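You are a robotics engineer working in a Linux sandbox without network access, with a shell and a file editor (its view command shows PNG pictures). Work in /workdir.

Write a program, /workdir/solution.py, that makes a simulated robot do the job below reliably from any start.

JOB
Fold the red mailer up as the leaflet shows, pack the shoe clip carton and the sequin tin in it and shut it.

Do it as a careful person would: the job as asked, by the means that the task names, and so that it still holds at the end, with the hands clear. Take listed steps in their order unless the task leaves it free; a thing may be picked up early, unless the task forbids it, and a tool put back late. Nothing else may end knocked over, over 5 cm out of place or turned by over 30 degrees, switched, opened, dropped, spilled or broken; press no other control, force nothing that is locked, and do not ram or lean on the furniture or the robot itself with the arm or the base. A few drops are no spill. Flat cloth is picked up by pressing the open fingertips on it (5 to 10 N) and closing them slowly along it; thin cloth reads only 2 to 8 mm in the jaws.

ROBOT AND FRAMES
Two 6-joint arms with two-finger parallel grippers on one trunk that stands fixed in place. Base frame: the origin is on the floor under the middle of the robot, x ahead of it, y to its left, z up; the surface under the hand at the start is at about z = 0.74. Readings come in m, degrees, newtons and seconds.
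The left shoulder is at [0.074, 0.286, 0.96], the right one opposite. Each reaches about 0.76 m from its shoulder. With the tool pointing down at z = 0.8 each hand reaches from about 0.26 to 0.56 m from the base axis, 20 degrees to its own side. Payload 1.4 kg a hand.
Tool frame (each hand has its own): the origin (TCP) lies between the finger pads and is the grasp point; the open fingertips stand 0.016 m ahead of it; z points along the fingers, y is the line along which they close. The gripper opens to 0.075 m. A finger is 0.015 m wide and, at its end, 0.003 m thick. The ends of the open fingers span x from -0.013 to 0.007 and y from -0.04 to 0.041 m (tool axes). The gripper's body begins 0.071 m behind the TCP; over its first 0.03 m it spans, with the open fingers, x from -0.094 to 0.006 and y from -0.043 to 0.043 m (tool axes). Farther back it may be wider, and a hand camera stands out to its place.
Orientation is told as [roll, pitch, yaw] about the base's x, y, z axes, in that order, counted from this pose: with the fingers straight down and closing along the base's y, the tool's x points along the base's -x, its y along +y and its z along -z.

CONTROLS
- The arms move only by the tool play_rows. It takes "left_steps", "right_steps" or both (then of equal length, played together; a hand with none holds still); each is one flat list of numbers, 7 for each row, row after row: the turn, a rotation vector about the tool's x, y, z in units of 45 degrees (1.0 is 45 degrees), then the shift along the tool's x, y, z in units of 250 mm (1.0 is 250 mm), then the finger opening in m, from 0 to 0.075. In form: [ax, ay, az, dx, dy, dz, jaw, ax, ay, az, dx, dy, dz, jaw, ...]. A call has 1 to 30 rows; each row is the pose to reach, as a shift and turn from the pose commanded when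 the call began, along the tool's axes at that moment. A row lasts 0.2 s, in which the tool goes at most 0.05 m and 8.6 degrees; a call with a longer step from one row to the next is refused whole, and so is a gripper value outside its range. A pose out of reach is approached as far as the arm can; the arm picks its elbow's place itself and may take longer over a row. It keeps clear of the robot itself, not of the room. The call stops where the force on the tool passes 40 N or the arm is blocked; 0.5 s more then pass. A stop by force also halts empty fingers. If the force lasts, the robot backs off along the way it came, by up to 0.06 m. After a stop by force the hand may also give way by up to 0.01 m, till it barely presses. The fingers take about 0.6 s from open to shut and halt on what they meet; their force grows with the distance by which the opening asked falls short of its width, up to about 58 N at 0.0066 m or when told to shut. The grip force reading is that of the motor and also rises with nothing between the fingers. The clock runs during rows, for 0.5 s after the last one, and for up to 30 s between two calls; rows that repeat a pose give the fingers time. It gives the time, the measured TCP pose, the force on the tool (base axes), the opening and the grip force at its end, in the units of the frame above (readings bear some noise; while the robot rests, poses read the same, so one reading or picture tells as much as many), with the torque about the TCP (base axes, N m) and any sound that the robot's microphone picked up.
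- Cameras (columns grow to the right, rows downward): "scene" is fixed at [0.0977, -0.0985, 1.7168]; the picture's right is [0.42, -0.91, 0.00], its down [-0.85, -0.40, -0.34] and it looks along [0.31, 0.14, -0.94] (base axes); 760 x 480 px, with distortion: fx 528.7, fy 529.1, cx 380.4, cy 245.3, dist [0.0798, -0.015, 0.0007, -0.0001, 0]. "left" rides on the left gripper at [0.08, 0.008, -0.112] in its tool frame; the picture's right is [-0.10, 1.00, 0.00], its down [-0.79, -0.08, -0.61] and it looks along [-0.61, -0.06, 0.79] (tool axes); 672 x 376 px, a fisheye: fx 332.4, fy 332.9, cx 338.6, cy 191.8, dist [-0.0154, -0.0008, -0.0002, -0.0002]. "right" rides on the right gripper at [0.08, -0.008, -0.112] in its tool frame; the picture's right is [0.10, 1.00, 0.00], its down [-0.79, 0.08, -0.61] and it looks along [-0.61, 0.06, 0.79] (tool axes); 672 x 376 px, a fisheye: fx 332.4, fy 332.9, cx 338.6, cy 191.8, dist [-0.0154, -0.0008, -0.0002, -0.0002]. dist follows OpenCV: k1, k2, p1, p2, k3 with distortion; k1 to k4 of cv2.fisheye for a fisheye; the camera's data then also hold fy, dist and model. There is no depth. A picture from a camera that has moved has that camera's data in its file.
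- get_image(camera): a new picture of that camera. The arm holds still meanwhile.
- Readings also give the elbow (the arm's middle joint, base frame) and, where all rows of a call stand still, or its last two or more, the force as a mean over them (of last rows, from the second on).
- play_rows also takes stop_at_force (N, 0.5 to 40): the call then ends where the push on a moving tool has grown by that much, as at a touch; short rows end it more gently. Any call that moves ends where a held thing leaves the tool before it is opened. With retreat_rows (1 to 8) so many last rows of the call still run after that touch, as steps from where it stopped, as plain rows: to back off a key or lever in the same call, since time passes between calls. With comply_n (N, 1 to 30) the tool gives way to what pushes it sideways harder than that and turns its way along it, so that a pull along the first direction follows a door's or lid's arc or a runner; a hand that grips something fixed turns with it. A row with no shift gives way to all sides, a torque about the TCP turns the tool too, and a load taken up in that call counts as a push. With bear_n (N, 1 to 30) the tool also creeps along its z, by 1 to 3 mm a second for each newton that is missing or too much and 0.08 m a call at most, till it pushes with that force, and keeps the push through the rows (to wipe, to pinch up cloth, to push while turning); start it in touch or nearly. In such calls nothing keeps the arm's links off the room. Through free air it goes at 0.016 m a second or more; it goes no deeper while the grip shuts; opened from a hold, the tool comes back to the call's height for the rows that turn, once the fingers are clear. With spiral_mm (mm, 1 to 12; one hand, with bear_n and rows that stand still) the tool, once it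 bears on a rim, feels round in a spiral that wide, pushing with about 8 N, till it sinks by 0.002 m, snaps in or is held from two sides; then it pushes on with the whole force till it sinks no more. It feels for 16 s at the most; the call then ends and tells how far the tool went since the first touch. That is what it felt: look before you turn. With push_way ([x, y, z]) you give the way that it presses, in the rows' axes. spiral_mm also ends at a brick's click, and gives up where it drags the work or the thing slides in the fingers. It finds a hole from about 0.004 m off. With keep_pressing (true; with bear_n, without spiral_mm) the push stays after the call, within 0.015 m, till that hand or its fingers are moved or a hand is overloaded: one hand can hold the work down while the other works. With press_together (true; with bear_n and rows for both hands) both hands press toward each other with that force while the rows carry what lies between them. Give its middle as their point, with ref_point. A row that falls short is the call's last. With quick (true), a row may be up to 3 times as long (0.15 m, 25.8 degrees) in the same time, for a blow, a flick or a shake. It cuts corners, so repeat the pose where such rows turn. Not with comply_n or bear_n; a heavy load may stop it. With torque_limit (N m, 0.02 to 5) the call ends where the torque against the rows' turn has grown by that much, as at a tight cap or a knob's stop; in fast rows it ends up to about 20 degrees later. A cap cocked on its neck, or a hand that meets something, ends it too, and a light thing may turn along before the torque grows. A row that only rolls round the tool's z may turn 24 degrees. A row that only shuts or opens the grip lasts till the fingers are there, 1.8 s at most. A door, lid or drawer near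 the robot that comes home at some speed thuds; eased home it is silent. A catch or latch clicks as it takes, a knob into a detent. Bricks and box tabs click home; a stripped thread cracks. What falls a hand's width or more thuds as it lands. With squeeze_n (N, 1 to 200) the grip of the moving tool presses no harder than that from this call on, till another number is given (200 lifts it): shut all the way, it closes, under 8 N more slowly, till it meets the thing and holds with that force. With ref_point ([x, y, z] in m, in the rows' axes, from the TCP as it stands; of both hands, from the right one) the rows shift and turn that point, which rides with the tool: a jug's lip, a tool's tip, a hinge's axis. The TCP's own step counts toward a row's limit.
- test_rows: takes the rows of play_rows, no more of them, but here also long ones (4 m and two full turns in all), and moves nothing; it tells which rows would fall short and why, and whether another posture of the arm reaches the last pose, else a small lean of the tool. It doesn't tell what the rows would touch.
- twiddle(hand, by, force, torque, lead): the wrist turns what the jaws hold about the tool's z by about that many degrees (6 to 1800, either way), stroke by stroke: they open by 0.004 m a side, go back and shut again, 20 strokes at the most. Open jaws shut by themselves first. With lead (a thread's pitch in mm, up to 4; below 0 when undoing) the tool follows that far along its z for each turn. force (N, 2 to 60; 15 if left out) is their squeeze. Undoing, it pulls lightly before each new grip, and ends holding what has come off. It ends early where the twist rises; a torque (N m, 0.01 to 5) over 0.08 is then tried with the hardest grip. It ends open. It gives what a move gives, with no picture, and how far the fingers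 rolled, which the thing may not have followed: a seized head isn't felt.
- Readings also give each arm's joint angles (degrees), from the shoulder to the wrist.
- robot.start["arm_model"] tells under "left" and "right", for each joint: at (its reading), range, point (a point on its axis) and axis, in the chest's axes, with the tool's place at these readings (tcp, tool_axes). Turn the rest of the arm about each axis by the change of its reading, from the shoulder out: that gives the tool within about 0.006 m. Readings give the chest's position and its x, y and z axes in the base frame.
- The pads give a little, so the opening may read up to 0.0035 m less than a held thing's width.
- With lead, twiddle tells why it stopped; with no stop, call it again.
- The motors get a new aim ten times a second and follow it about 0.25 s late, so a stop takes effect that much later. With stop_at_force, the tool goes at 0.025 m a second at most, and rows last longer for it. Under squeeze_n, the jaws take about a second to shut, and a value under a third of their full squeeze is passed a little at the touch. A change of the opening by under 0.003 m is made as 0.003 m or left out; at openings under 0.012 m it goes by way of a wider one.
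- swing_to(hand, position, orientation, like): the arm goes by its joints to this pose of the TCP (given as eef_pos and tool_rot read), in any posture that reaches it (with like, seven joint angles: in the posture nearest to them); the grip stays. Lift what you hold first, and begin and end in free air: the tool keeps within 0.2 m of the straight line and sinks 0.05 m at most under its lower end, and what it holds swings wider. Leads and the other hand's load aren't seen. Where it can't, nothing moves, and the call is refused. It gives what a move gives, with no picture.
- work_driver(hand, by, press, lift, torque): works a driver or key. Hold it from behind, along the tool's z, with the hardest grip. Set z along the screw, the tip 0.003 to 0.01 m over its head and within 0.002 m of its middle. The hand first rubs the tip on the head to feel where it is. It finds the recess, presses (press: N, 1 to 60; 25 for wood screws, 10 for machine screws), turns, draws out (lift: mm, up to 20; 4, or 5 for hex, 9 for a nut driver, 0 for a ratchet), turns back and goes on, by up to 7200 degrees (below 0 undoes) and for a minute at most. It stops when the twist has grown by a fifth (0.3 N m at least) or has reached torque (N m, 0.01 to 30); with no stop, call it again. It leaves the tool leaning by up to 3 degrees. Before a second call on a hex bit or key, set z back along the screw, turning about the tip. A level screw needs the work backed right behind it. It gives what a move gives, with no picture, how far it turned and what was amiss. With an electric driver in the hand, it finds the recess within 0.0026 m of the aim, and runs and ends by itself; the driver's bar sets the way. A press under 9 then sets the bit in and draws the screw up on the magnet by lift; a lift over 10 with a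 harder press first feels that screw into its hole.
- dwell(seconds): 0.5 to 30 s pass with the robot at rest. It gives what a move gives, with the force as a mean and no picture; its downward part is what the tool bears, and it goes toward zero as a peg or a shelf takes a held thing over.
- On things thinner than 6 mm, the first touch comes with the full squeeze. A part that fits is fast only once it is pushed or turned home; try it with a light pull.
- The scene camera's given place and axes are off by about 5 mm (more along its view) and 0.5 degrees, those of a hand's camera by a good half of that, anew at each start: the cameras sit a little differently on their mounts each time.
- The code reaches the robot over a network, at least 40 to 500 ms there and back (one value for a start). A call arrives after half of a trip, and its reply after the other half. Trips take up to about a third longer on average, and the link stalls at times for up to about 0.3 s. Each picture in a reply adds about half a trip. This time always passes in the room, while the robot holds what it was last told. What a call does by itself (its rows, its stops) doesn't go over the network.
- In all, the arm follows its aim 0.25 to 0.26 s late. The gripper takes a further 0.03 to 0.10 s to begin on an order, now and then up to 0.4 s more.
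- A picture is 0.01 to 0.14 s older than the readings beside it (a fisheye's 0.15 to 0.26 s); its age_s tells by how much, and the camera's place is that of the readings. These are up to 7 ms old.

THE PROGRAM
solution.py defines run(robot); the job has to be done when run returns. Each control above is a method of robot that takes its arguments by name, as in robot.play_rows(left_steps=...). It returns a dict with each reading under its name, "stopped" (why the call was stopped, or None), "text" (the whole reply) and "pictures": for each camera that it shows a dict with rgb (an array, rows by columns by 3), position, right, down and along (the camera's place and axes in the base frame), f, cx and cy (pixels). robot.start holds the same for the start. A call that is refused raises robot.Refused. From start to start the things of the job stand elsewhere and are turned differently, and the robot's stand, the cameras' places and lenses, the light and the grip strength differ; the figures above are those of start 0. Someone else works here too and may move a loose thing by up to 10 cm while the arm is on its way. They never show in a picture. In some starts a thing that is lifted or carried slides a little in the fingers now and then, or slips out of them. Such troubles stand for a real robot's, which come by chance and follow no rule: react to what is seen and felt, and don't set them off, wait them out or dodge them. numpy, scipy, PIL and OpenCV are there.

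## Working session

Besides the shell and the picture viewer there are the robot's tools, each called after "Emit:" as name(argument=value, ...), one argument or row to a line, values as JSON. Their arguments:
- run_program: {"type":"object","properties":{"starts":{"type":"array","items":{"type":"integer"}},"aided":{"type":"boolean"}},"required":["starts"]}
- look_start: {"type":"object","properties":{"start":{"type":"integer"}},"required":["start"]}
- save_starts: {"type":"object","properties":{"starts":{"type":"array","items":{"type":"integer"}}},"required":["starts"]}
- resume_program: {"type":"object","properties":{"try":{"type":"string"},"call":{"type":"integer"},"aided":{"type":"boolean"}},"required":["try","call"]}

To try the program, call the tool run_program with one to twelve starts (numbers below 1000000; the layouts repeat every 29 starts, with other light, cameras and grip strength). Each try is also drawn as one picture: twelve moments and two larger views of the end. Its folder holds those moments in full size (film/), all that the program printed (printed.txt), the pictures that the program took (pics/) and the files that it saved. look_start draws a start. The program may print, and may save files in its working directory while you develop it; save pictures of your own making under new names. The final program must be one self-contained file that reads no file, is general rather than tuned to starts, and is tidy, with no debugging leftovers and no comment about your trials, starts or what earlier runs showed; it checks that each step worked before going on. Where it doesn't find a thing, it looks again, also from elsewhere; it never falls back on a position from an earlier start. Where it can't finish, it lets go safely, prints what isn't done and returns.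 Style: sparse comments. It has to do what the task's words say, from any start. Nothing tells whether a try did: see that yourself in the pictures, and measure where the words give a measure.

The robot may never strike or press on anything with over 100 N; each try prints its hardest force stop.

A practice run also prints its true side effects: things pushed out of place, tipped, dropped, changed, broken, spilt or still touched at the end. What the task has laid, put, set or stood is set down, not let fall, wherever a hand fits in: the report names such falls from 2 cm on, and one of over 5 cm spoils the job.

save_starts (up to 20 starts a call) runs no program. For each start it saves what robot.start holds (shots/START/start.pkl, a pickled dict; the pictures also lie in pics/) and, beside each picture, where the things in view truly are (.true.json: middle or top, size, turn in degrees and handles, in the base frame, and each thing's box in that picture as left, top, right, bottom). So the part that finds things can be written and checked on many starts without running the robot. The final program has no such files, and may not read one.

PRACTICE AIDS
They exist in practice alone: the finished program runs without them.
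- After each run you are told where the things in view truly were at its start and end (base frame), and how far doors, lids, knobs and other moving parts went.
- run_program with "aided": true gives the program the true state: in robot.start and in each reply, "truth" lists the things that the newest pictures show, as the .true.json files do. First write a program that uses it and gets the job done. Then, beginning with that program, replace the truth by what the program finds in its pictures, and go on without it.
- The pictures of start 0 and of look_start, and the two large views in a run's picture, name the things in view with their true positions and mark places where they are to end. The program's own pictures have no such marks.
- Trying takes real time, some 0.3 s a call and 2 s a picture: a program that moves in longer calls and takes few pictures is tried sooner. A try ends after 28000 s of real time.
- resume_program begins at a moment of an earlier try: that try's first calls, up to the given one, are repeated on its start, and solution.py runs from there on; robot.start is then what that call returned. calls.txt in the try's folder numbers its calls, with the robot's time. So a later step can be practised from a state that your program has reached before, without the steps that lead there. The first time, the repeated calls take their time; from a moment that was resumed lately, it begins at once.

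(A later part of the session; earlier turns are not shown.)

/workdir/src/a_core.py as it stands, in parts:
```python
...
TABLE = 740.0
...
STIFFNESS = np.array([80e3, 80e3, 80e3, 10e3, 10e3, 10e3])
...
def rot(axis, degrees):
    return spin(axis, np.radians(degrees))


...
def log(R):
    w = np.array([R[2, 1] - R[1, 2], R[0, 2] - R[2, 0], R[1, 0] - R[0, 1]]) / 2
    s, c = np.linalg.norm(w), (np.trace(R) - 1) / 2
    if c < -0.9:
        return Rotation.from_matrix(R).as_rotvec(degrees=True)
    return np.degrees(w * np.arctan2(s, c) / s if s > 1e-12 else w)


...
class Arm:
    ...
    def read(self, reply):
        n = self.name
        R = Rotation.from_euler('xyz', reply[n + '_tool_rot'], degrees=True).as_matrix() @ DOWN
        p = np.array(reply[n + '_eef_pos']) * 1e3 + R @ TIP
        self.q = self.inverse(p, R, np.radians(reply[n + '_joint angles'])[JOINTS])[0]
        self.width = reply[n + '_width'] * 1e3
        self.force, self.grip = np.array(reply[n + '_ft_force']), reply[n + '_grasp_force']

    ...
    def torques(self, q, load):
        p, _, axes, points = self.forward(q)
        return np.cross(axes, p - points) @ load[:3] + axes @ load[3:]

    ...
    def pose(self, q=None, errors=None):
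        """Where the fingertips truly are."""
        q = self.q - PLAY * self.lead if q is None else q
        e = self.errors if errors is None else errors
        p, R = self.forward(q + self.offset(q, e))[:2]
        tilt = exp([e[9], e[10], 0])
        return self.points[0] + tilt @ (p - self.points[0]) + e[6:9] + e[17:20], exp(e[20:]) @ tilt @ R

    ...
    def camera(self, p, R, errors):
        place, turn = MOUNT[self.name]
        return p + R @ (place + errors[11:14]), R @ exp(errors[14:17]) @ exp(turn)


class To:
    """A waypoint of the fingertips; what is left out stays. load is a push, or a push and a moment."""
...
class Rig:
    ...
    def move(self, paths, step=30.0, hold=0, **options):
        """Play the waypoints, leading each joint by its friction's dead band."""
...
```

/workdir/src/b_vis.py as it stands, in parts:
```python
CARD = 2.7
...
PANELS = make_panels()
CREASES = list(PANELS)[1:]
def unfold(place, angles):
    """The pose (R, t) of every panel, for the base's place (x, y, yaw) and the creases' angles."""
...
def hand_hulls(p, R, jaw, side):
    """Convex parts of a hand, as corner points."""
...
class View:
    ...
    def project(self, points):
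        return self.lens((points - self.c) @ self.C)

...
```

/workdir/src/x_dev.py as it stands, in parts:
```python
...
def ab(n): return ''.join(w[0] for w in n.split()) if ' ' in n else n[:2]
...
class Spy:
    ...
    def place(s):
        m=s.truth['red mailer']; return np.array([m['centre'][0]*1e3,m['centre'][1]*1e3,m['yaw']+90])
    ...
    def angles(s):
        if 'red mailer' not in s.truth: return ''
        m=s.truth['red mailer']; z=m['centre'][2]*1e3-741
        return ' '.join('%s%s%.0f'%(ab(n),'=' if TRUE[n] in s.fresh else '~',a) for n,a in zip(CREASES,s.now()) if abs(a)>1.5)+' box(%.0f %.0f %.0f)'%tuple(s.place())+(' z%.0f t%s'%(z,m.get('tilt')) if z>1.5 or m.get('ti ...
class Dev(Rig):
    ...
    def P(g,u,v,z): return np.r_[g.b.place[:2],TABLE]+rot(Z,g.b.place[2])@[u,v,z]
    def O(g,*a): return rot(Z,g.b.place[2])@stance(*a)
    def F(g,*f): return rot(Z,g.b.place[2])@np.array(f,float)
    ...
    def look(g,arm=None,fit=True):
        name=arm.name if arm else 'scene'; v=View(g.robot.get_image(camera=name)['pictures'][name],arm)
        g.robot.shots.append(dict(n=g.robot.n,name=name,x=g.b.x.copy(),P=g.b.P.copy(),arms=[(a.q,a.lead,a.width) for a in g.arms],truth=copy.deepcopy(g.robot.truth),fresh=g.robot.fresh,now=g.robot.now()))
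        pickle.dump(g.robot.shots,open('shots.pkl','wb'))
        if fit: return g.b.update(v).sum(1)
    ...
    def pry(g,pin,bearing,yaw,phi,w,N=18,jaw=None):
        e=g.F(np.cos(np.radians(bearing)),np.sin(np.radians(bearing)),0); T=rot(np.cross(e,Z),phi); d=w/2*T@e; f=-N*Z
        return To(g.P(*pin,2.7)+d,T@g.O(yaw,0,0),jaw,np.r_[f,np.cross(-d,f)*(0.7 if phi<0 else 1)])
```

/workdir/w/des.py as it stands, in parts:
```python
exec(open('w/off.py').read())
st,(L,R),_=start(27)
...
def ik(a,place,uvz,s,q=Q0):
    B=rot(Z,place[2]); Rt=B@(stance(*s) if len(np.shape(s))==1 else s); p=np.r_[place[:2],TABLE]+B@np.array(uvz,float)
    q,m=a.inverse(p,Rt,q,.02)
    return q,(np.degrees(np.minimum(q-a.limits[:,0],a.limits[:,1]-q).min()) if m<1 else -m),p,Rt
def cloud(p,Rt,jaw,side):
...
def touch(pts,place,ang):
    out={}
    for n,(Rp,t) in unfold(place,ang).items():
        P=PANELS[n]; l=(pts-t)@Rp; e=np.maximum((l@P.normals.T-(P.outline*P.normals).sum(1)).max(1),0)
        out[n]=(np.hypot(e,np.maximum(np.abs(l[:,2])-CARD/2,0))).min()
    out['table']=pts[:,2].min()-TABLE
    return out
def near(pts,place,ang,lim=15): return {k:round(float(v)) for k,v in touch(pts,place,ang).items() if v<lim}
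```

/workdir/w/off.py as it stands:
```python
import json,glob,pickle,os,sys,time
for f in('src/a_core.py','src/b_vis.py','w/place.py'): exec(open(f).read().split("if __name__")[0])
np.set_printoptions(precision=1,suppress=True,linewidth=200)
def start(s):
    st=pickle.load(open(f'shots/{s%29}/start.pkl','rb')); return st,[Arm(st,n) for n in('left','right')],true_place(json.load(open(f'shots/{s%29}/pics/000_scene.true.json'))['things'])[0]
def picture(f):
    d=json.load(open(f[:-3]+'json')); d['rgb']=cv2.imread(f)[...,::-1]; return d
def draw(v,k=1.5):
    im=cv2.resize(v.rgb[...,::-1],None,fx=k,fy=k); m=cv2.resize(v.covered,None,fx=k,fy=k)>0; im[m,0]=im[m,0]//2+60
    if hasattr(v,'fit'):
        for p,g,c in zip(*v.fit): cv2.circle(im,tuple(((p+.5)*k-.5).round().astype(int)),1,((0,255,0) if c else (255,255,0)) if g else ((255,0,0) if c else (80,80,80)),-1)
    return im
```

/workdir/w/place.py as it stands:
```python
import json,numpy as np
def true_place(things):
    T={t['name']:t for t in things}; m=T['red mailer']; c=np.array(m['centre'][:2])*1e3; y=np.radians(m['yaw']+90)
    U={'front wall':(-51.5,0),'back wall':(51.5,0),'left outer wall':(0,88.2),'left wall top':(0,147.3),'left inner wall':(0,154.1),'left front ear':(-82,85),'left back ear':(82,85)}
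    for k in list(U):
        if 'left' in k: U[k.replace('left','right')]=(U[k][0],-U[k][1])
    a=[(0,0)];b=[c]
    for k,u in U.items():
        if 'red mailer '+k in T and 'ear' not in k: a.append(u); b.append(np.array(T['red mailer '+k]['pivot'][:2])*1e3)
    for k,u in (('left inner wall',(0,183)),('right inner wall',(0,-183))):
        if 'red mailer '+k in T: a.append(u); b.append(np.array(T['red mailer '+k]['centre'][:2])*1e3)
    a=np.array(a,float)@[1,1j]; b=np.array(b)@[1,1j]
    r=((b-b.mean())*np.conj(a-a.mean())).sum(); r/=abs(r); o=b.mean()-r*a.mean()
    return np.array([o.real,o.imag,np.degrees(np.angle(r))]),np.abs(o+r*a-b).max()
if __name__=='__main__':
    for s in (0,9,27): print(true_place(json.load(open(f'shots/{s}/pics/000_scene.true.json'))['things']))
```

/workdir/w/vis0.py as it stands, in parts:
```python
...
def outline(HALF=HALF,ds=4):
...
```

View /workdir/runs/021_start9/film.png

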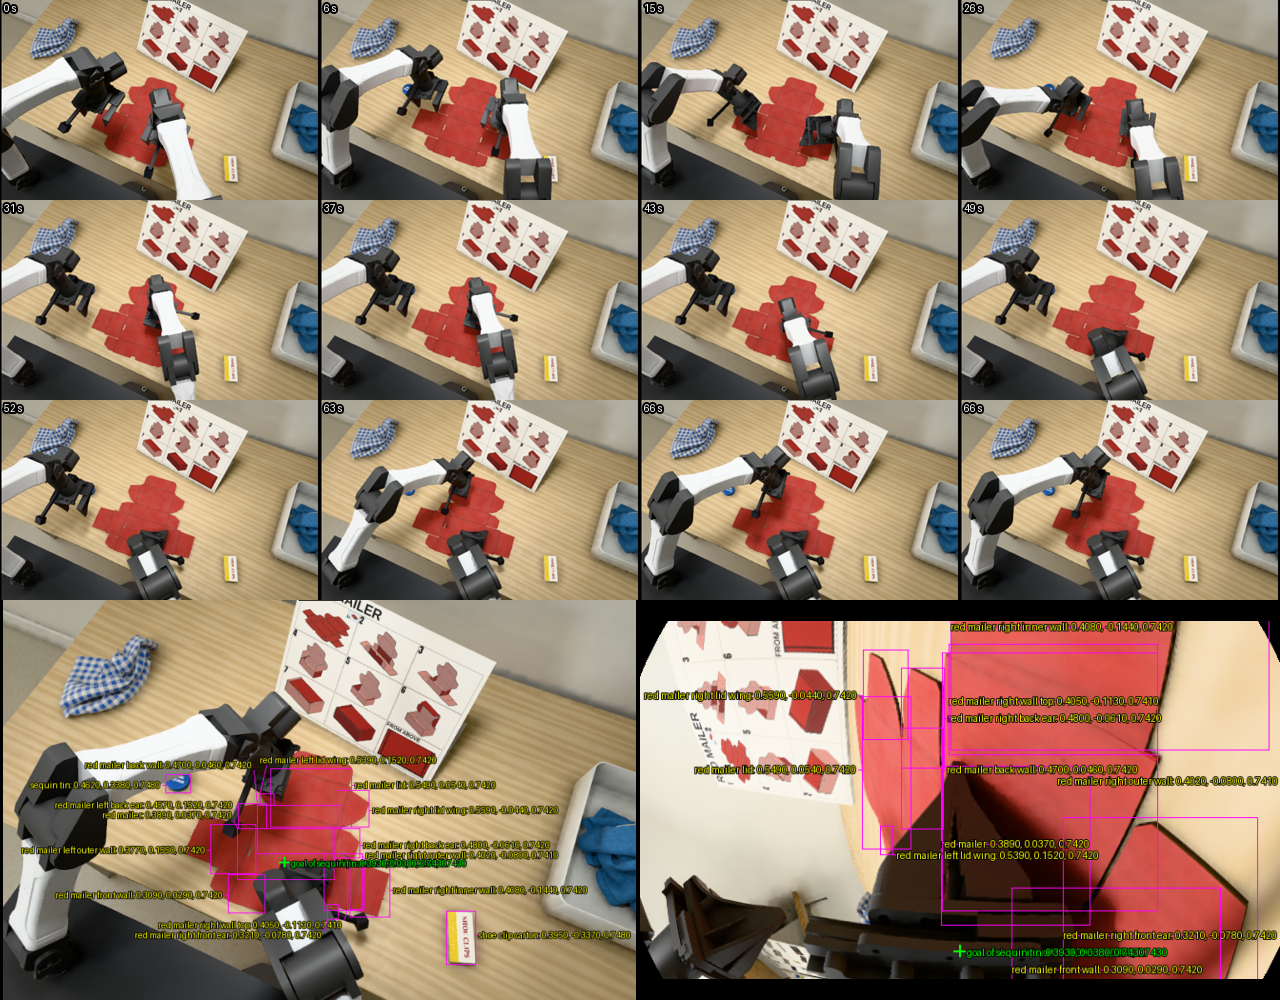

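```bash
cd /workdir; grep -o "back wall turns[^;]*" runs/021_start9/*.txt | head -2; cat > w/e16.py <<'E'
def run(robot):
    g=Dev(robot); L,R=g.arms; P,O=g.P,g.O
    pin=(36.5,-96)
    roll=lambda phi,w,**k:g.pry(pin,0,90,phi,w,N=24,**k)
    def show(t): g.show('%s w%.1f g%.1f f%s roll%.1f'%(t,R.width,R.grip,R.force,-log(R.pose()[1]@O(90,0,0).T)[1]),R)
    g.move({R:[roll(-2,75)]},hold=1); show('dn')
    g.move({R:[roll(-2,71,jaw=0)]},hold=6,squeeze_n=18); show('sq')
    for phi in(14,26,40,52):
        g.move({R:[roll(phi,R.width)]},8); show('r%d'%phi)
        if R.width<40: return
    g.look(None,0)
    g.move({L:[To(P(60,40,170),O(0,20,135),0),To(P(95,30,110))]},20); g.show('over',L)
    for u,z in(125,80),(135,55),(145,30):
        g.move({L:[To(P(u,30,z),load=g.F(1,0,-1))]},8,hold=1); g.look(L,0); g.show('push',L)
    g.move({L:[To(P(95,30,130),load=0*Z)]},20); g.look(None,0); g.show('off',L)
E
./mk w/e16.py 021 20
```

```text
(no output)
```

Emit:
resume_program(
  try="runs/021_start9",
  call=20,
  aided=true,
)

```text
start 9: the program ran to its end; ended at 44 s after 5 calls; force stops 0; side effects: mailer right side is still touched; picture: runs/022_start9/film.png
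truly, at the start (base frame, m): red mailer middle [0.381, 0.036, 0.741], turned -85.0 degrees; shoe clip carton middle [0.395, -0.337, 0.748], turned -159.0 degrees; red mailer inside top [0.385, 0.037, 0.743], turned -85.0 degrees; sequin tin middle [0.462, 0.338, 0.748], turned -87.0 degrees; red mailer right front ear middle [0.311, -0.078, 0.741], turned to -0.0 degrees (shut 90.0, open 0.0); red mailer right outer wall middle [0.391, -0.081, 0.741], turned to -0.0 degrees (shut 90.0, open 0.0); red mailer right wall top middle [0.394, -0.114, 0.741], turned to -0.0 degrees (shut 90.0, open 0.0); red mailer front wall middle [0.301, 0.029, 0.741], turned to 0.0 degrees (shut 90.0, open 0.0); red mailer right inner wall middle [0.397, -0.146, 0.741], turned to -0.0 degrees (shut 90.0, open 0.0); red mailer right back ear middle [0.47, -0.064, 0.741], turned to 0.0 degrees (shut 90.0, open 0.0); red mailer left front ear middle [0.293, 0.137, 0.741], turned to -0.0 degrees (shut 90.0, open 0.0); red mailer left outer wall middle [0.371, 0.154, 0.741], turned to -0.0 degrees (shut 90.0, open 0.0); red mailer left wall top middle [0.368, 0.187, 0.741], turned to -0.0 degrees (shut 90.0, open 0.0); red mailer left inner wall middle [0.365, 0.219, 0.741], turned to -0.0 degrees (shut 90.0, open 0.0); red mailer back wall middle [0.462, 0.043, 0.741], turned to -0.0 degrees (shut 90.0, open 0.0); red mailer left back ear middle [0.451, 0.15, 0.741], turned to 0.0 degrees (shut 90.0, open 0.0)
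truly, at the end (base frame, m): red mailer middle [0.383, 0.036, 0.742], turned -85.0 degrees; shoe clip carton middle [0.395, -0.337, 0.748], turned -159.0 degrees; red mailer inside top [0.387, 0.037, 0.743], turned -85.0 degrees; sequin tin middle [0.462, 0.338, 0.748], turned -87.0 degrees; red mailer right outer wall middle [0.393, -0.081, 0.741], turned to 0.0 degrees (shut 90.0, open 0.0); red mailer right back ear middle [0.472, -0.063, 0.743], turned to 1.0 degrees (shut 90.0, open 0.0); red mailer right wall top middle [0.396, -0.114, 0.741], turned to 0.1 degrees (shut 90.0, open 0.0); red mailer right inner wall middle [0.399, -0.146, 0.742], turned to 0.0 degrees (shut 90.0, open 0.0); red mailer right front ear middle [0.313, -0.078, 0.742], turned to 0.5 degrees (shut 90.0, open 0.0); red mailer back wall middle [0.463, 0.044, 0.743], turned to 2.6 degrees (shut 90.0, open 0.0); red mailer right lid wing middle [0.551, -0.047, 0.746], turned to 0.1 degrees (shut 90.0, open 0.0); red mailer front wall middle [0.302, 0.029, 0.742], turned to -0.0 degrees (shut 90.0, open 0.0); red mailer lid middle [0.542, 0.051, 0.746], turned to -0.5 degrees (shut 90.0, open 0.0); red mailer left inner wall middle [0.366, 0.219, 0.742], turned to -0.0 degrees (shut 90.0, open 0.0); red mailer left wall top middle [0.369, 0.187, 0.742], turned to -0.0 degrees (shut 90.0, open 0.0); red mailer left outer wall middle [0.372, 0.154, 0.742], turned to -0.0 degrees (shut 90.0, open 0.0)
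truly, parts that move: red mailer right front ear turns from 90 (shut) to 0 (open) degrees: -0 at the start, -0 to 0.5 on the way, 0.5 at the end; red mailer right outer wall turns from 90 (shut) to 0 (open) degrees: -0 at the start, -0 to 0.4 on the way, 0 at the end; red mailer right wall top turns from 90 (shut) to 0 (open) degrees: -0 at the start, -0 to 0.1 on the way, 0.1 at the end; red mailer front wall turns from 90 (shut) to 0 (open) degrees: 0 at the start, 0 to 0 on the way, -0 at the end; red mailer right inner wall turns from 90 (shut) to 0 (open) degrees: -0 at the start, -0 to -0 on the way, 0 at the end; red mailer right back ear turns from 90 (shut) to 0 (open) degrees: 0 at the start, 0 to 3.3 on the way, 1 at the end; red mailer left front ear turns from 90 (shut) to 0 (open) degrees: -0 at the start, -0 to -0 on the way, -0 at the end; red mailer left outer wall turns from 90 (shut) to 0 (open) degrees: -0 at the start, -0 to -0 on the way, -0 at the end
#21 dn w75.0 g0.2 f[-2.7 -3.1 21.5] roll-2.2 |r[ 74 -96   1] e[-2  4 -3] |  box(381 36 5) 
#22 sq w71.0 g14.8 f[ 1.8  0.9 21.9] roll-2.6 |r[ 72 -96   1] e[-2  3 -4] |  box(381 36 5) 
#23 r14 w69.8 g13.4 f[ 2.5  1.4 24. ] roll15.5 |r[ 71 -96  11] e[ 9 11  8] | ba=21 rbe=3 box(381 36 5) 
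#24 r26 w41.8 g0.0 f[-1.6  1.2 21. ] roll22.8 |r[ 68 -96  18] e[-15   1 -10] | ba=2 box(381 37 5) 
#25 r40 w0.0 g27.8 f[-0.6  0.6  1.5] roll36.4 |r[ 37 -95   0] e[0 1 1] | ba=3 box(383 36 5) stops so far: 1 stopped in row 4 (right hand): the arm was blocked (hand on something outside); the commanded pose is now the measured one
```

```bash
cd /workdir; cat >> src/x_dev.py <<'E'
    def strain(g,a):
        J=np.array([a.torques(a.q,np.r_[e,0,0,0]) for e in np.eye(3)]).T
        d=(a.sent-a.q-a.lead*a.slack); w=1/(a.slack*STIFFNESS+50)
        return rot(Z,-g.b.place[2])@np.linalg.lstsq(J*w[:,None],d*STIFFNESS*w,rcond=None)[0]
E
cat > w/e17.py <<'E'
def run(robot):
    g=Dev(robot); L,R=g.arms; P,O=g.P,g.O
    def arc(t,f=0):
        c,s=np.cos(np.radians(t)),np.sin(np.radians(t)); return To(P(-51.5-40*c+28*s,-82,1.35+40*s+28*c),load=g.F(f*(40*s+28*c)/49,0,f*(40*c-28*s)/49))
    g.move({L:[To(load=0*Z),To(P(-68,15,25)),To(P(-15,25,25),O(0,45,85)),To(P(-15,25,3),step=5),To(load=-16*Z)],
            R:[To(P(-80,-70,70),jaw=30),To(P(-91.5,-82,70)),To(arc(0).p,step=8)]},20,hold=1); g.show('ready',L,R)
    g.move({R:[To(jaw=0)]},hold=6,squeeze_n=25); g.show('pinched w%.1f'%R.width,R)
    last=0
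    for t in(15,30,45,60,80,95):
        g.move({R:[arc(a,2) for a in np.linspace(last,t,4)[1:]]},6,hold=1); g.show('to%d F%s'%(t,g.strain(R)),R); last=t
    g.move({R:[To(load=g.F(2,0,-10))]},hold=1); g.show('press',R)
    g.move({L:[To(load=0*Z),To(P(-15,40,90)),To(P(-25,125,90),O(0,30,90)),To(P(-25,120,30),step=10)]},20); g.show('L',L)
    for u,v in(-55,120),(-70,117),(-85,100):
        g.move({L:[To(P(u,v,30),load=g.F(-1,0,0))]},8,hold=1); g.show('push F%s'%g.strain(L),L)
    g.move({L:[To(P(-30,130,30),load=0*Z),To(P(-30,150,100))]},20); g.look(L,0); g.show('off')
E
./mk w/e17.py 020 49; python - <<'E'
import base64,pickle
print([k for k in pickle.load(open('/workdir/runs/020_start9/state_49.pkl','rb'))['arms'][0]])
E
```

```text
['name', 'side', 'zero', 'limits', 'points', 'axes', 'tool', 'tip', 'errors', 'slack', 'lead', 'load', 'q', 'width', 'force', 'grip', 'sent', 'adrift', 'aim', 'jaw', 'miss', 'travel']
```

Emit:
resume_program(
  try="runs/020_start9",
  call=49,
  aided=true,
)

```text
start 9: the program ran to its end; ended at 173 s after 15 calls; force stops 0; side effects: mailer right front ear is still touched; picture: runs/023_start9/film.png
truly, at the start (base frame, m): red mailer middle [0.381, 0.036, 0.741], turned -85.0 degrees; shoe clip carton middle [0.395, -0.337, 0.748], turned -159.0 degrees; red mailer inside top [0.385, 0.037, 0.743], turned -85.0 degrees; sequin tin middle [0.462, 0.338, 0.748], turned -87.0 degrees; red mailer right front ear middle [0.311, -0.078, 0.741], turned to -0.0 degrees (shut 90.0, open 0.0); red mailer right outer wall middle [0.391, -0.081, 0.741], turned to -0.0 degrees (shut 90.0, open 0.0); red mailer right wall top middle [0.394, -0.114, 0.741], turned to -0.0 degrees (shut 90.0, open 0.0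); red mailer front wall middle [0.301, 0.029, 0.741], turned to 0.0 degrees (shut 90.0, open 0.0); red mailer right inner wall middle [0.397, -0.146, 0.741], turned to -0.0 degrees (shut 90.0, open 0.0); red mailer right back ear middle [0.47, -0.064, 0.741], turned to 0.0 degrees (shut 90.0, open 0.0); red mailer left front ear middle [0.293, 0.137, 0.741], turned to -0.0 degrees (shut 90.0, open 0.0); red mailer left outer wall middle [0.371, 0.154, 0.741], turned to -0.0 degrees (shut 90.0, open 0.0); red mailer left wall top middle [0.368, 0.187, 0.741], turned to -0.0 degrees (shut 90.0, open 0.0); red mailer left inner wall middle [0.365, 0.219, 0.741], turned to -0.0 degrees (shut 90.0, open 0.0); red mailer back wall middle [0.462, 0.043, 0.741], turned to -0.0 degrees (shut 90.0, open 0.0); red mailer left back ear middle [0.451, 0.15, 0.741], turned to 0.0 degrees (shut 90.0, open 0.0)
truly, at the end (base frame, m): red mailer middle [0.447, 0.036, 0.742], turned -84.0 degrees; shoe clip carton middle [0.395, -0.337, 0.748], turned -159.0 degrees; red mailer inside top [0.451, 0.036, 0.743], turned -84.0 degrees; sequin tin middle [0.462, 0.338, 0.748], turned -87.0 degrees; red mailer right front ear middle [0.378, -0.058, 0.764], turned to 87.9 degrees (shut 90.0, open 0.0); red mailer front wall middle [0.367, 0.027, 0.741], turned to 0.0 degrees (shut 90.0, open 0.0); red mailer right outer wall middle [0.461, -0.081, 0.742], turned to 0.1 degrees (shut 90.0, open 0.0); red mailer right wall top middle [0.464, -0.114, 0.742], turned to 0.0 degrees (shut 90.0, open 0.0); red mailer left front ear middle [0.356, 0.134, 0.742], turned to 1.1 degrees (shut 90.0, open 0.0); red mailer right inner wall middle [0.468, -0.146, 0.742], turned to 0.0 degrees (shut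 90.0, open 0.0); red mailer left wall top middle [0.43, 0.186, 0.742], turned to -0.0 degrees (shut 90.0, open 0.0); red mailer left inner wall middle [0.427, 0.217, 0.742], turned to -0.0 degrees (shut 90.0, open 0.0); red mailer left outer wall middle [0.434, 0.153, 0.742], turned to 0.0 degrees (shut 90.0, open 0.0); red mailer right back ear middle [0.538, -0.062, 0.742], turned to 0.2 degrees (shut 90.0, open 0.0); red mailer back wall middle [0.528, 0.045, 0.742], turned to -0.0 degrees (shut 90.0, open 0.0); red mailer left back ear middle [0.514, 0.152, 0.742], turned to 1.2 degrees (shut 90.0, open 0.0)
truly, parts that move: red mailer right front ear turns from 90 (shut) to 0 (open) degrees: -0 at the start, -0 to 172 on the way, 87.9 at the end; red mailer right outer wall turns from 90 (shut) to 0 (open) degrees: -0 at the start, -0 to 0.1 on the way, 0.1 at the end; red mailer right wall top turns from 90 (shut) to 0 (open) degrees: -0 at the start, -0 to -0 on the way, 0 at the end; red mailer front wall turns from 90 (shut) to 0 (open) degrees: 0 at the start, 0 to 10.5 on the way, 0 at the end; red mailer right inner wall turns from 90 (shut) to 0 (open) degrees: -0 at the start, -0 to -0 on the way, 0 at the end; red mailer right back ear turns from 90 (shut) to 0 (open) degrees: 0 at the start, 0 to 0.2 on the way, 0.2 at the end; red mailer left front ear turns from 90 (shut) to 0 (open) degrees: -0 at the start, -0 to 1.3 on the way, 1.1 at the end; red mailer left outer wall turns from 90 (shut) to 0 (open) degrees: -0 at the start, -0 to 2 on the way, 0 at the end
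#50 ready |l[-15  25   3] e[-4  1 -3] |r[-92 -82  29] e[-2 -1 -1] | rfe=84 box(381 37 5) 
#51 pinched w2.5 |r[-92 -82  29] e[-2 -1 -2] | rfe=86 box(381 37 5) 
#52 to15 F[ 2.5 -0.2  5.7] |r[-83 -82  39] e[-5 -2 -8] | fr=3 rfe=86 box(383 37 6) z2 t1 
#53 to30 F[3.4 0.  7.5] |r[-72 -82  46] e[-10  -5 -11] | fr=4 lo=2 rfe=85 box(386 36 7) z3 t2 
#54 to45 F[4.5 0.5 6.3] |r[-60 -82  49] e[-16  -7 -13] | fr=6 lbe=2 lo=2 rfe=86 box(388 36 9) z3 t2 
#55 to60 F[5.3 0.8 7.6] |r[-47 -82  50] e[-21 -10 -13] | fr=7 lbe=2 lo=2 rfe=85 box(392 36 10) z3 t2 
#56 to80 F[6.2 1.1 7. ] |r[-31 -82  46] e[-28 -12 -13] | fr=8 rfe=87 box(397 37 12) 
#57 to95 F[6.9 1.2 3.6] |r[-20 -82  39] e[-37 -12  -6] | fr=10 rfe=86 box(397 38 12) 
#58 press |r[-20 -82  39] e[-36 -12  -6] | fr=10 rfe=86 box(397 38 12) 
#59 L |l[-25 120  30] e[-4  1 -2] | rfe=88 box(447 36 6) 
#60 push F[-0.2  0.5  1.2] |l[-55 120  30] e[-9  2 -2] | rfe=88 box(447 36 6) 
#61 push F[-0.1 -0.8 -0.6] |l[-70 117  30] e[-9  3 -1] | rfe=88 box(447 36 6) 
#62 push F[-0.1 -1.2 -1.6] |l[-85 100  30] e[-8  2 -1] | rfe=88 box(447 36 6) 
#64 off | rfe=88 box(447 36 6)
```

```bash
cd /workdir; cat > w/an17.py <<'E'
exec(open('w/off.py').read())
tiles=[]
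for s in range(29):
    st,arms,pl=start(s); v=View(st['pictures']['scene']); v.c,v.C=v.camera(np.zeros(6))
    xs,ys=np.meshgrid(np.arange(900,100,-4.),np.arange(600,-600,-4.),indexing='ij')
    uv=v.project(np.stack([xs,ys,0*xs+TABLE],-1)).astype(np.float32)
    im=cv2.remap(v.rgb[...,::-1].copy(),uv[...,0],uv[...,1],cv2.INTER_LINEAR)
    def px(p): return np.c_[(600-p[:,1])/4,(900-p[:,0])/4].round().astype(np.int32)
    for n,(R,t) in unfold([400,0,0],np.zeros(16)).items(): cv2.polylines(im,[px(PANELS[n].outline@R.T+t)],True,(0,200,0),1)
    cv2.putText(im,'%d: %d %d %d'%(s,*pl),(2,12),0,.45,(255,0,0),1); tiles.append(im)
tiles.append(tiles[0]*0)
cv2.imwrite('w/o.png',np.vstack([np.hstack(tiles[i:i+5]) for i in range(0,30,5)]))
E
python w/an17.py
```

```text
(no output)
```

View /workdir/w/o.png

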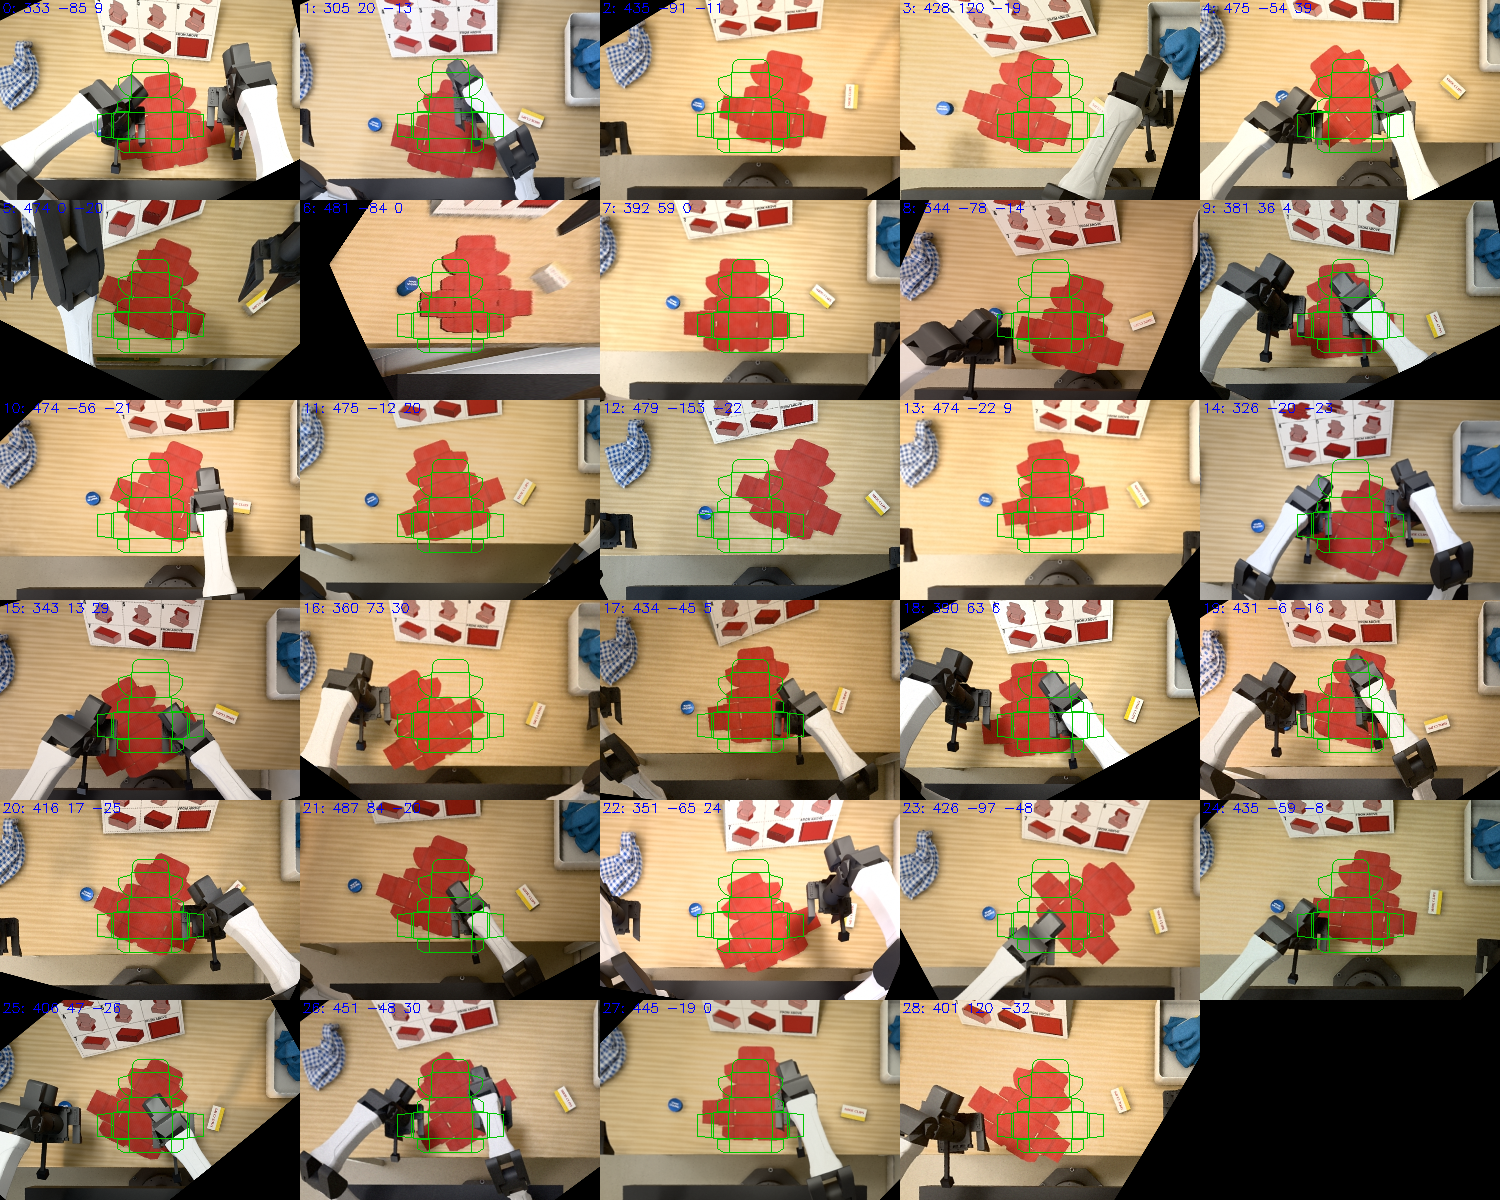

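```bash
cd /workdir; cat >> src/x_dev.py <<'E'
    def prise(g,a,pin,bearing,yaw,phi,N=16,sq=8):
        roll=lambda phi,w,**k:g.pry(pin,bearing,yaw,phi,w,N=N,**k); w=roll(-2,75)
        g.move({a:[To(w.p+40*Z,w.R,75),To(w.p+8*Z,step=8),To(w.p,step=4),w]},hold=1)
        g.move({a:[roll(-2,71,jaw=0)]},hold=5,squeeze_n=sq); g.show('sq w%.1f g%.1f'%(a.width,a.grip),a)
        for f in np.arange(phi%12 or 12,phi+1,12):
            g.move({a:[roll(f,a.width)]},8); g.show('r%d w%.1f g%.1f'%(f,a.width,a.grip),a)
        g.move({a:[To(jaw=75),To(load=0*Z),To(a.aim[0]-40*a.aim[1][:,2],step=15)]},squeeze_n=200); g.show('off',a)
    def onto(g,name,point,R,ang,crease,force=0,side=-1,jaw=0,extra=0*Z,gap=0):
        poses=unfold(g.b.place,ang); Rp,t=poses[name]; pan=PANELS[name]; n=side*Rp[:,2]; p=Rp@np.r_[point,side*CARD/2]+t
        f=np.linspace(0,1,60)[:,None,None]; pts=[]
        for h in hand_hulls(p,R,jaw,1)[3:]: pts+=[(h[:4]*(1-f)+h[4:8]*f).reshape(-1,3)]
        l=(np.concatenate(pts)-t)@Rp; ins=(l@pan.normals.T<(pan.outline*pan.normals).sum(1)).all(1)
        d=(CARD/2-side*l[ins,2]).max() if ins.any() else 0
        Rc,tc=poses[crease]; c=PANELS[crease]; way=np.cross(Rc@c.axis,p-tc-Rc@c.pivot); way/=np.linalg.norm(way)
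        return To(p+n*(d+gap),R,jaw,-side*force*way+g.F(*extra))
    def hold(g,u,v,R,N,h=30): return [To(g.P(u,v,h),R,0),To(g.P(u,v,10),step=8),To(g.P(u,v,3),step=4),To(load=-N*Z/2),To(load=-N*Z)]
def ang(base=None,**k):
    a=np.zeros(16) if base is None else np.array(base,float)
    for n,v in k.items(): a[[ab(c) for c in CREASES].index(n)]=v
    return a
E
cat > w/e18.py <<'E'
def run(robot):
    g=Dev(robot); L,R=g.arms; P,O=g.P,g.O
    g.move({R:[To(P(60,-230,120),O(0,30,-90))]})
    g.prise(L,(25,138.5),90,0,36)
    g.move({L:[To(P(25,200,50),O(0,10,90),0),To(P(25,200,22),step=8),To(P(25,203,3),step=4),To(load=-4*Z)],R:[To(P(165,-160,50),O(0,55,-95),0)]},hold=2); g.look(None,0); g.show('rock',L,R)
    print({k:g.robot.truth[k]['centre'] for k in g.robot.fresh if 'wing' in k or 'front wall' in k})
    g.move({R:[To(P(165,-150,14)),To(P(165,-105,12),step=8)]},15,hold=1); g.look(R,0); g.show('under',R)
    g.move({L:[To(load=0*Z),To(P(25,200,45),step=6),To(P(-15,80,70),O(-45,50,135))]+g.hold(-15,40,O(-45,50,135),16)},hold=1); g.look(None,0); g.show('held',L,R)
E
./mk w/e18.py 018 17; cat > w/d2.py <<'E'
exec(open('w/des.py').read())
pl=(381,36,5)
for t,a,uvz,s in[('pry',L,(25,168,22),(0,36,-90)),('rod',R,(165,-105,12),(0,55,-95)),('hold',L,(-15,40,3),(-45,50,135)),('hold',L,(-15,40,3),(45,50,135)),('end',R,(-55,-105,45),(0,30,-95))]:
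    q,m,p,Rt=ik(a,pl,uvz,s); print(t,np.degrees(q),round(m),[near(cloud(p,Rt,0,a.side),pl,angles(back=b)) for b in(120,135)] if t=='hold' else '')
print(np.degrees(L.limits.T),np.degrees(R.limits.T))
E
python w/d2.py
```

```text
pry [ 27.2  56.7  77.1  67.3 119.8  37.9] 21 
rod [10.4 84.3 31.9 49.3 36.3 12.7] 30 
hold [ 35.3  30.5 150.5 -50.9  86.4  -3. ] 25 [{'base': 0, 'lid': 0, 'tuck': 3, 'left wing': 1, 'table': -2}, {'base': 0, 'lid': 0, 'tuck': 1, 'left wing': 1, 'table': -2}]
hold [ 24.5  40.4 153.5 -62.9  78.2  79.9] 21 [{'base': 0, 'left back ear': 12, 'left outer': 12, 'left wing': 0, 'table': 1}, {'base': 0, 'back': 10, 'lid': 1, 'left back ear': 5, 'left outer': 12, 'left wing': 0, 'table': 1}]
end [ 23.5  29.2 118.1  19.8  62.7  21.6] 57 
[[-148.  -88.    2.  -88.    2. -118.]
 [ 173.  118.  175.   88.  178.  118.]] [[-148.  -88.    2.  -88.    2. -118.]
 [ 173.  118.  175.   88.  178.  118.]]
```

```bash
cd /workdir; cat > w/d3.py <<'E'
exec(open('w/des.py').read())
pl=(390,0,0); out=[]
for yaw in range(-150,91,15):
  for lean in(45,52,58):
    for tw in(100,115,130,145,160):
      q,m,p,Rt=ik(L,pl,(-18,45,3),(yaw,lean,tw))
      if m<8: continue
      c=cloud(p,Rt,0,1); up=c[np.linalg.norm(c-p,axis=1)>25]
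      if up[:,2].min()-TABLE<8: continue
      best=0
      for b in range(100,161,5):
        t=touch(c,pl,angles(back=b)); 
        if min(t[k] for k in('lid','tuck','left wing','left back ear','back'))<8: break
        best=b
      out.append((best,yaw,lean,tw,round(m),round(up[:,2].min()-TABLE),np.degrees(q).round()))
for o in sorted(out,key=lambda o:-o[0])[:14]: print(o)
E
python w/d3.py
```

```text
(135, -105, 52, 160, 34, 11, array([ 56.,  42., 141., -48., 118., -61.]))
(130, -135, 52, 130, 23, 11, array([ 43.,  42., 151., -65.,  84., -89.]))
(130, -120, 45, 160, 36, 9, array([ 56.,  39., 139., -37., 114., -73.]))
(130, -120, 52, 145, 27, 11, array([ 51.,  42., 148., -61., 102., -75.]))
(130, -105, 45, 160, 38, 14, array([ 55.,  37., 137., -34., 114., -59.]))
(130, -105, 52, 145, 28, 12, array([ 50.,  39., 147., -58., 102., -61.]))
(130, -105, 58, 130, 15, 8, array([ 41.,  43., 152., -73.,  83., -60.]))
(130, -90, 52, 160, 35, 12, array([ 55.,  40., 140., -46., 117., -46.]))
(130, -90, 58, 145, 19, 8, array([ 49.,  43., 149., -69., 102., -47.]))
(125, -150, 52, 115, 13, 11, array([  34.,   41.,  151.,  -59.,   66., -105.]))
(125, -135, 45, 130, 27, 14, array([ 43.,  35., 148., -48.,  85., -90.]))
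(125, -120, 45, 130, 29, 15, array([ 43.,  34., 146., -44.,  85., -75.]))
(125, -120, 45, 145, 31, 14, array([ 50.,  36., 144., -44., 101., -74.]))
(125, -120, 52, 130, 25, 12, array([ 43.,  39., 150., -61.,  84., -75.]))
```

```bash
cd /workdir; python - <<'E'
s=open('w/e18.py').read()
s=s.replace("To(P(-15,80,70),O(-45,50,135))]+g.hold(-15,40,O(-45,50,135),16)","To(P(-15,120,100),O(-50,25,135)),To(P(-15,60,60),O(-110,47,150))]+g.hold(-15,40,O(-110,47,150),16)")
s+='''    def at(t,F=3): return g.onto('right wing',(166,-105),O(0,np.interp(t,[60,150],[55,35]),-95),ang(ba=t),'back',F,extra=(0,np.interp(t,[30,90],[2,0]),0))
    last=8
    for t in(25,50,75,100,125):
        g.move({R:[at(a) for a in np.linspace(last,t,4)[1:]]},12,hold=1); last=t
        if t in(50,125): g.look(None,0)
        g.show('to%d F%s'%(t,g.strain(R)),R,L)
'''
open('w/e18.py','w').write(s)
E
./mk w/e18.py 018 17
```

```text
(no output)
```

Emit:
resume_program(
  try="runs/018_start9",
  call=17,
  aided=true,
)

```text
start 9: the program ran to its end; ended at 76 s after 21 calls; force stops 0; side effects: mailer is still touched; picture: runs/024_start9/film.png
truly, at the start (base frame, m): red mailer middle [0.381, 0.036, 0.741], turned -85.0 degrees; shoe clip carton middle [0.395, -0.337, 0.748], turned -159.0 degrees; red mailer inside top [0.385, 0.037, 0.743], turned -85.0 degrees; sequin tin middle [0.462, 0.338, 0.748], turned -87.0 degrees; red mailer right front ear middle [0.311, -0.078, 0.741], turned to -0.0 degrees (shut 90.0, open 0.0); red mailer right outer wall middle [0.391, -0.081, 0.741], turned to -0.0 degrees (shut 90.0, open 0.0); red mailer right wall top middle [0.394, -0.114, 0.741], turned to -0.0 degrees (shut 90.0, open 0.0); red mailer front wall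 middle [0.301, 0.029, 0.741], turned to 0.0 degrees (shut 90.0, open 0.0); red mailer right inner wall middle [0.397, -0.146, 0.741], turned to -0.0 degrees (shut 90.0, open 0.0); red mailer right back ear middle [0.47, -0.064, 0.741], turned to 0.0 degrees (shut 90.0, open 0.0); red mailer left front ear middle [0.293, 0.137, 0.741], turned to -0.0 degrees (shut 90.0, open 0.0); red mailer left outer wall middle [0.371, 0.154, 0.741], turned to -0.0 degrees (shut 90.0, open 0.0); red mailer left wall top middle [0.368, 0.187, 0.741], turned to -0.0 degrees (shut 90.0, open 0.0); red mailer left inner wall middle [0.365, 0.219, 0.741], turned to -0.0 degrees (shut 90.0, open 0.0); red mailer back wall middle [0.462, 0.043, 0.741], turned to -0.0 degrees (shut 90.0, open 0.0); red mailer left back ear middle [0.451, 0.15, 0.741], turned to 0.0 degrees (shut 90.0, open 0.0)
truly, at the end (base frame, m): red mailer middle [0.381, 0.034, 0.741], turned -85.0 degrees; shoe clip carton middle [0.395, -0.337, 0.748], turned -159.0 degrees; red mailer inside top [0.385, 0.034, 0.743], turned -85.0 degrees; sequin tin middle [0.462, 0.338, 0.748], turned -87.0 degrees; red mailer left outer wall middle [0.37, 0.151, 0.742], turned to 0.0 degrees (shut 90.0, open 0.0); red mailer front wall middle [0.301, 0.026, 0.742], turned to 0.1 degrees (shut 90.0, open 0.0); red mailer left front ear middle [0.292, 0.133, 0.742], turned to 0.0 degrees (shut 90.0, open 0.0); red mailer right outer wall middle [0.392, -0.084, 0.741], turned to -0.0 degrees (shut 90.0, open 0.0); red mailer left wall top middle [0.367, 0.184, 0.742], turned to 0.5 degrees (shut 90.0, open 0.0); red mailer right wall top middle [0.395, -0.116, 0.741], turned to 0.0 degrees (shut 90.0, open 0.0); red mailer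 right front ear middle [0.312, -0.081, 0.742], turned to 0.0 degrees (shut 90.0, open 0.0); red mailer back wall middle [0.462, 0.042, 0.741], turned to -0.0 degrees (shut 90.0, open 0.0); red mailer left back ear middle [0.45, 0.148, 0.742], turned to 0.0 degrees (shut 90.0, open 0.0); red mailer right inner wall middle [0.398, -0.148, 0.742], turned to 0.0 degrees (shut 90.0, open 0.0); red mailer left inner wall middle [0.364, 0.216, 0.742], turned to -0.5 degrees (shut 90.0, open 0.0); red mailer right back ear middle [0.47, -0.065, 0.741], turned to -0.0 degrees (shut 90.0, open 0.0)
truly, parts that move: red mailer right front ear turns from 90 (shut) to 0 (open) degrees: -0 at the start, -0 to -0 on the way, 0 at the end; red mailer right outer wall turns from 90 (shut) to 0 (open) degrees: -0 at the start, -0 to -0 on the way, -0 at the end; red mailer right wall top turns from 90 (shut) to 0 (open) degrees: -0 at the start, -0 to -0 on the way, 0 at the end; red mailer front wall turns from 90 (shut) to 0 (open) degrees: 0 at the start, 0 to 0.1 on the way, 0.1 at the end; red mailer right inner wall turns from 90 (shut) to 0 (open) degrees: -0 at the start, -0 to -0 on the way, 0 at the end; red mailer right back ear turns from 90 (shut) to 0 (open) degrees: 0 at the start, 0 to 0 on the way, -0 at the end; red mailer left front ear turns from 90 (shut) to 0 (open) degrees: -0 at the start, -0 to -0 on the way, 0 at the end; red mailer left outer wall turns from 90 (shut) to 0 (open) degrees: -0 at the start, -0.1 to -0 on the way, 0 at the end
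CLOCK 25.5 26.7
#20 sq w69.4 g10.4 |l[ 25 174   1] e[-1  5 -3] |  box(380 38 5) 
#21 r12 w68.5 g6.5 |l[ 25 172  10] e[-1  4 -2] | lt=9 li=9 box(380 38 5) 
#22 r24 w54.2 g0.0 |l[ 25 170  17] e[-1  3 -4] |  box(381 38 5) 
#23 r36 w18.3 g0.0 |l[ 25 160  19] e[  0  -1 -11] |  box(380 42 5) 
#24 off |l[ 25 137  51] e[-1  1 -6] |  box(381 34 5) 
#26 rock |l[ 25 203   3] e[0 1 0] |r[ 165 -160   50] e[-24   0 -22] |  box(381 34 5) 
{'red mailer right lid wing': [0.55, -0.049, 0.742], 'red mailer left lid wing': [0.531, 0.147, 0.742]}
#28 under |r[ 165 -105   12] e[-15  -1   0] |  box(381 34 5) 
#31 held |l[-17  38   1] e[-1  0 -1] |r[ 165 -105   12] e[-15   0  -1] |  box(381 34 5) left hand out of reach, approached as far as the arm can: row 7 (row 7: the arm would meet the robot's body; short by 0.017 m and 4.0 degrees)
#32 to25 F[-0.4  1.2  1.4] |r[ 168 -105   23] e[-29   4   5] |l[-17  38   1] e[-1  0 -1] |  box(381 34 5) 
#34 to50 F[-4.7 -5.1  6.5] |r[ 144 -105   73] e[-17  10  -6] |l[-17  38   1] e[-1  0 -1] |  box(381 34 5) 
#35 to75 F[0. 0. 0.] |r[ 85 -99 123] e[0 1 1] |l[-17  38   1] e[3 1 4] |  box(381 34 5) stops so far: 1 stopped in row 8 (right hand): the arm was blocked; the commanded pose is now the measured one
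#36 to100 F[ 1.2 -0.2  0.8] |r[  39 -105  115] e[-29  -1 -21] |l[-17  38   1] e[3 1 4] |  box(381 34 5) stops so far: 1
#38 to125 F[ 0.5  1.  -1.1] |r[  -8 -105   99] e[-21  -5 -16] |l[-17  38   1] e[3 1 4] |  box(381 34 5) stops so far: 1
```

```bash
cd /workdir; python - <<'E'
import cv2,glob,numpy as np,pickle
f=sorted(glob.glob('runs/024_start9/film/*.png')); print(f)
cv2.imwrite('w/o.png',np.hstack([cv2.imread(x)[40:,130:] for x in (f[6],f[9])]))
np.set_printoptions(precision=1,suppress=True)
for n in(26,28,32,34,36,38):
    a=pickle.load(open(f'runs/024_start9/state_{n}.pkl','rb'))['arms'][1]; print(n,np.degrees(a['q']),np.degrees(a['sent']-a['q']),a['lead'],round(a['miss'],1),np.degrees(a['slack']))
E
```

```text
['runs/024_start9/film/00_26s.png', 'runs/024_start9/film/01_33s.png', 'runs/024_start9/film/02_39s.png', 'runs/024_start9/film/03_48s.png', 'runs/024_start9/film/04_48s.png', 'runs/024_start9/film/05_59s.png', 'runs/024_start9/film/06_61s.png', 'runs/024_start9/film/07_67s.png', 'runs/024_start9/film/08_67s.png', 'runs/024_start9/film/09_73s.png', 'runs/024_start9/film/10_76s.png', 'runs/024_start9/film/11_76s.png']
26 [ 5.1 88.8 19.8 70.2 35.2  2.6] [  0.4   5.1 -13.6   6.8  -0.9   0.8] [ 1.  1. -1. -1. -1.  1.] 21.7 [0.4 1.4 0.8 0.8 0.8 0.7]
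28 [10.7 88.6 24.3 57.  36.1 11.9] [  0.4  10.8 -20.5   9.4   1.1   0.8] [ 1.  1. -1. -1.  1.  1.] 15.8 [0.4 1.4 0.8 0.8 0.8 0.7]
32 [10.5 84.2 30.5 56.6 33.9 13.6] [ 0.3 -1.1 -2.5  1.8 -0.4  0.2] [-1. -1.  1.  1.  1.  1.] 16.3 [0.4 1.4 0.8 0.8 0.8 0.7]
34 [11.6 84.1 22.5 69.1 33.1 11.4] [  0.4   8.  -18.9   9.7  -0.9  -0.9] [ 1.  1. -1.  1. -1. -1.] 1.0 [0.4 1.4 0.8 0.8 0.8 0.7]
36 [14.7 44.9 86.  48.2 45.  13. ] [ 0.5 -3.4 -0.1 -1.7  1.1  0.8] [ 1. -1.  1. -1.  1.  1.] 0.0 [0.4 1.4 0.8 0.8 0.8 0.7]
38 [17.2 36.9 99.6 41.3 51.6 14.9] [ 0.7 -3.1  1.4 -2.   1.1  0.7] [ 1. -1.  1. -1.  1.  1.] 0.0 [0.4 1.4 0.8 0.8 0.8 0.7]
```

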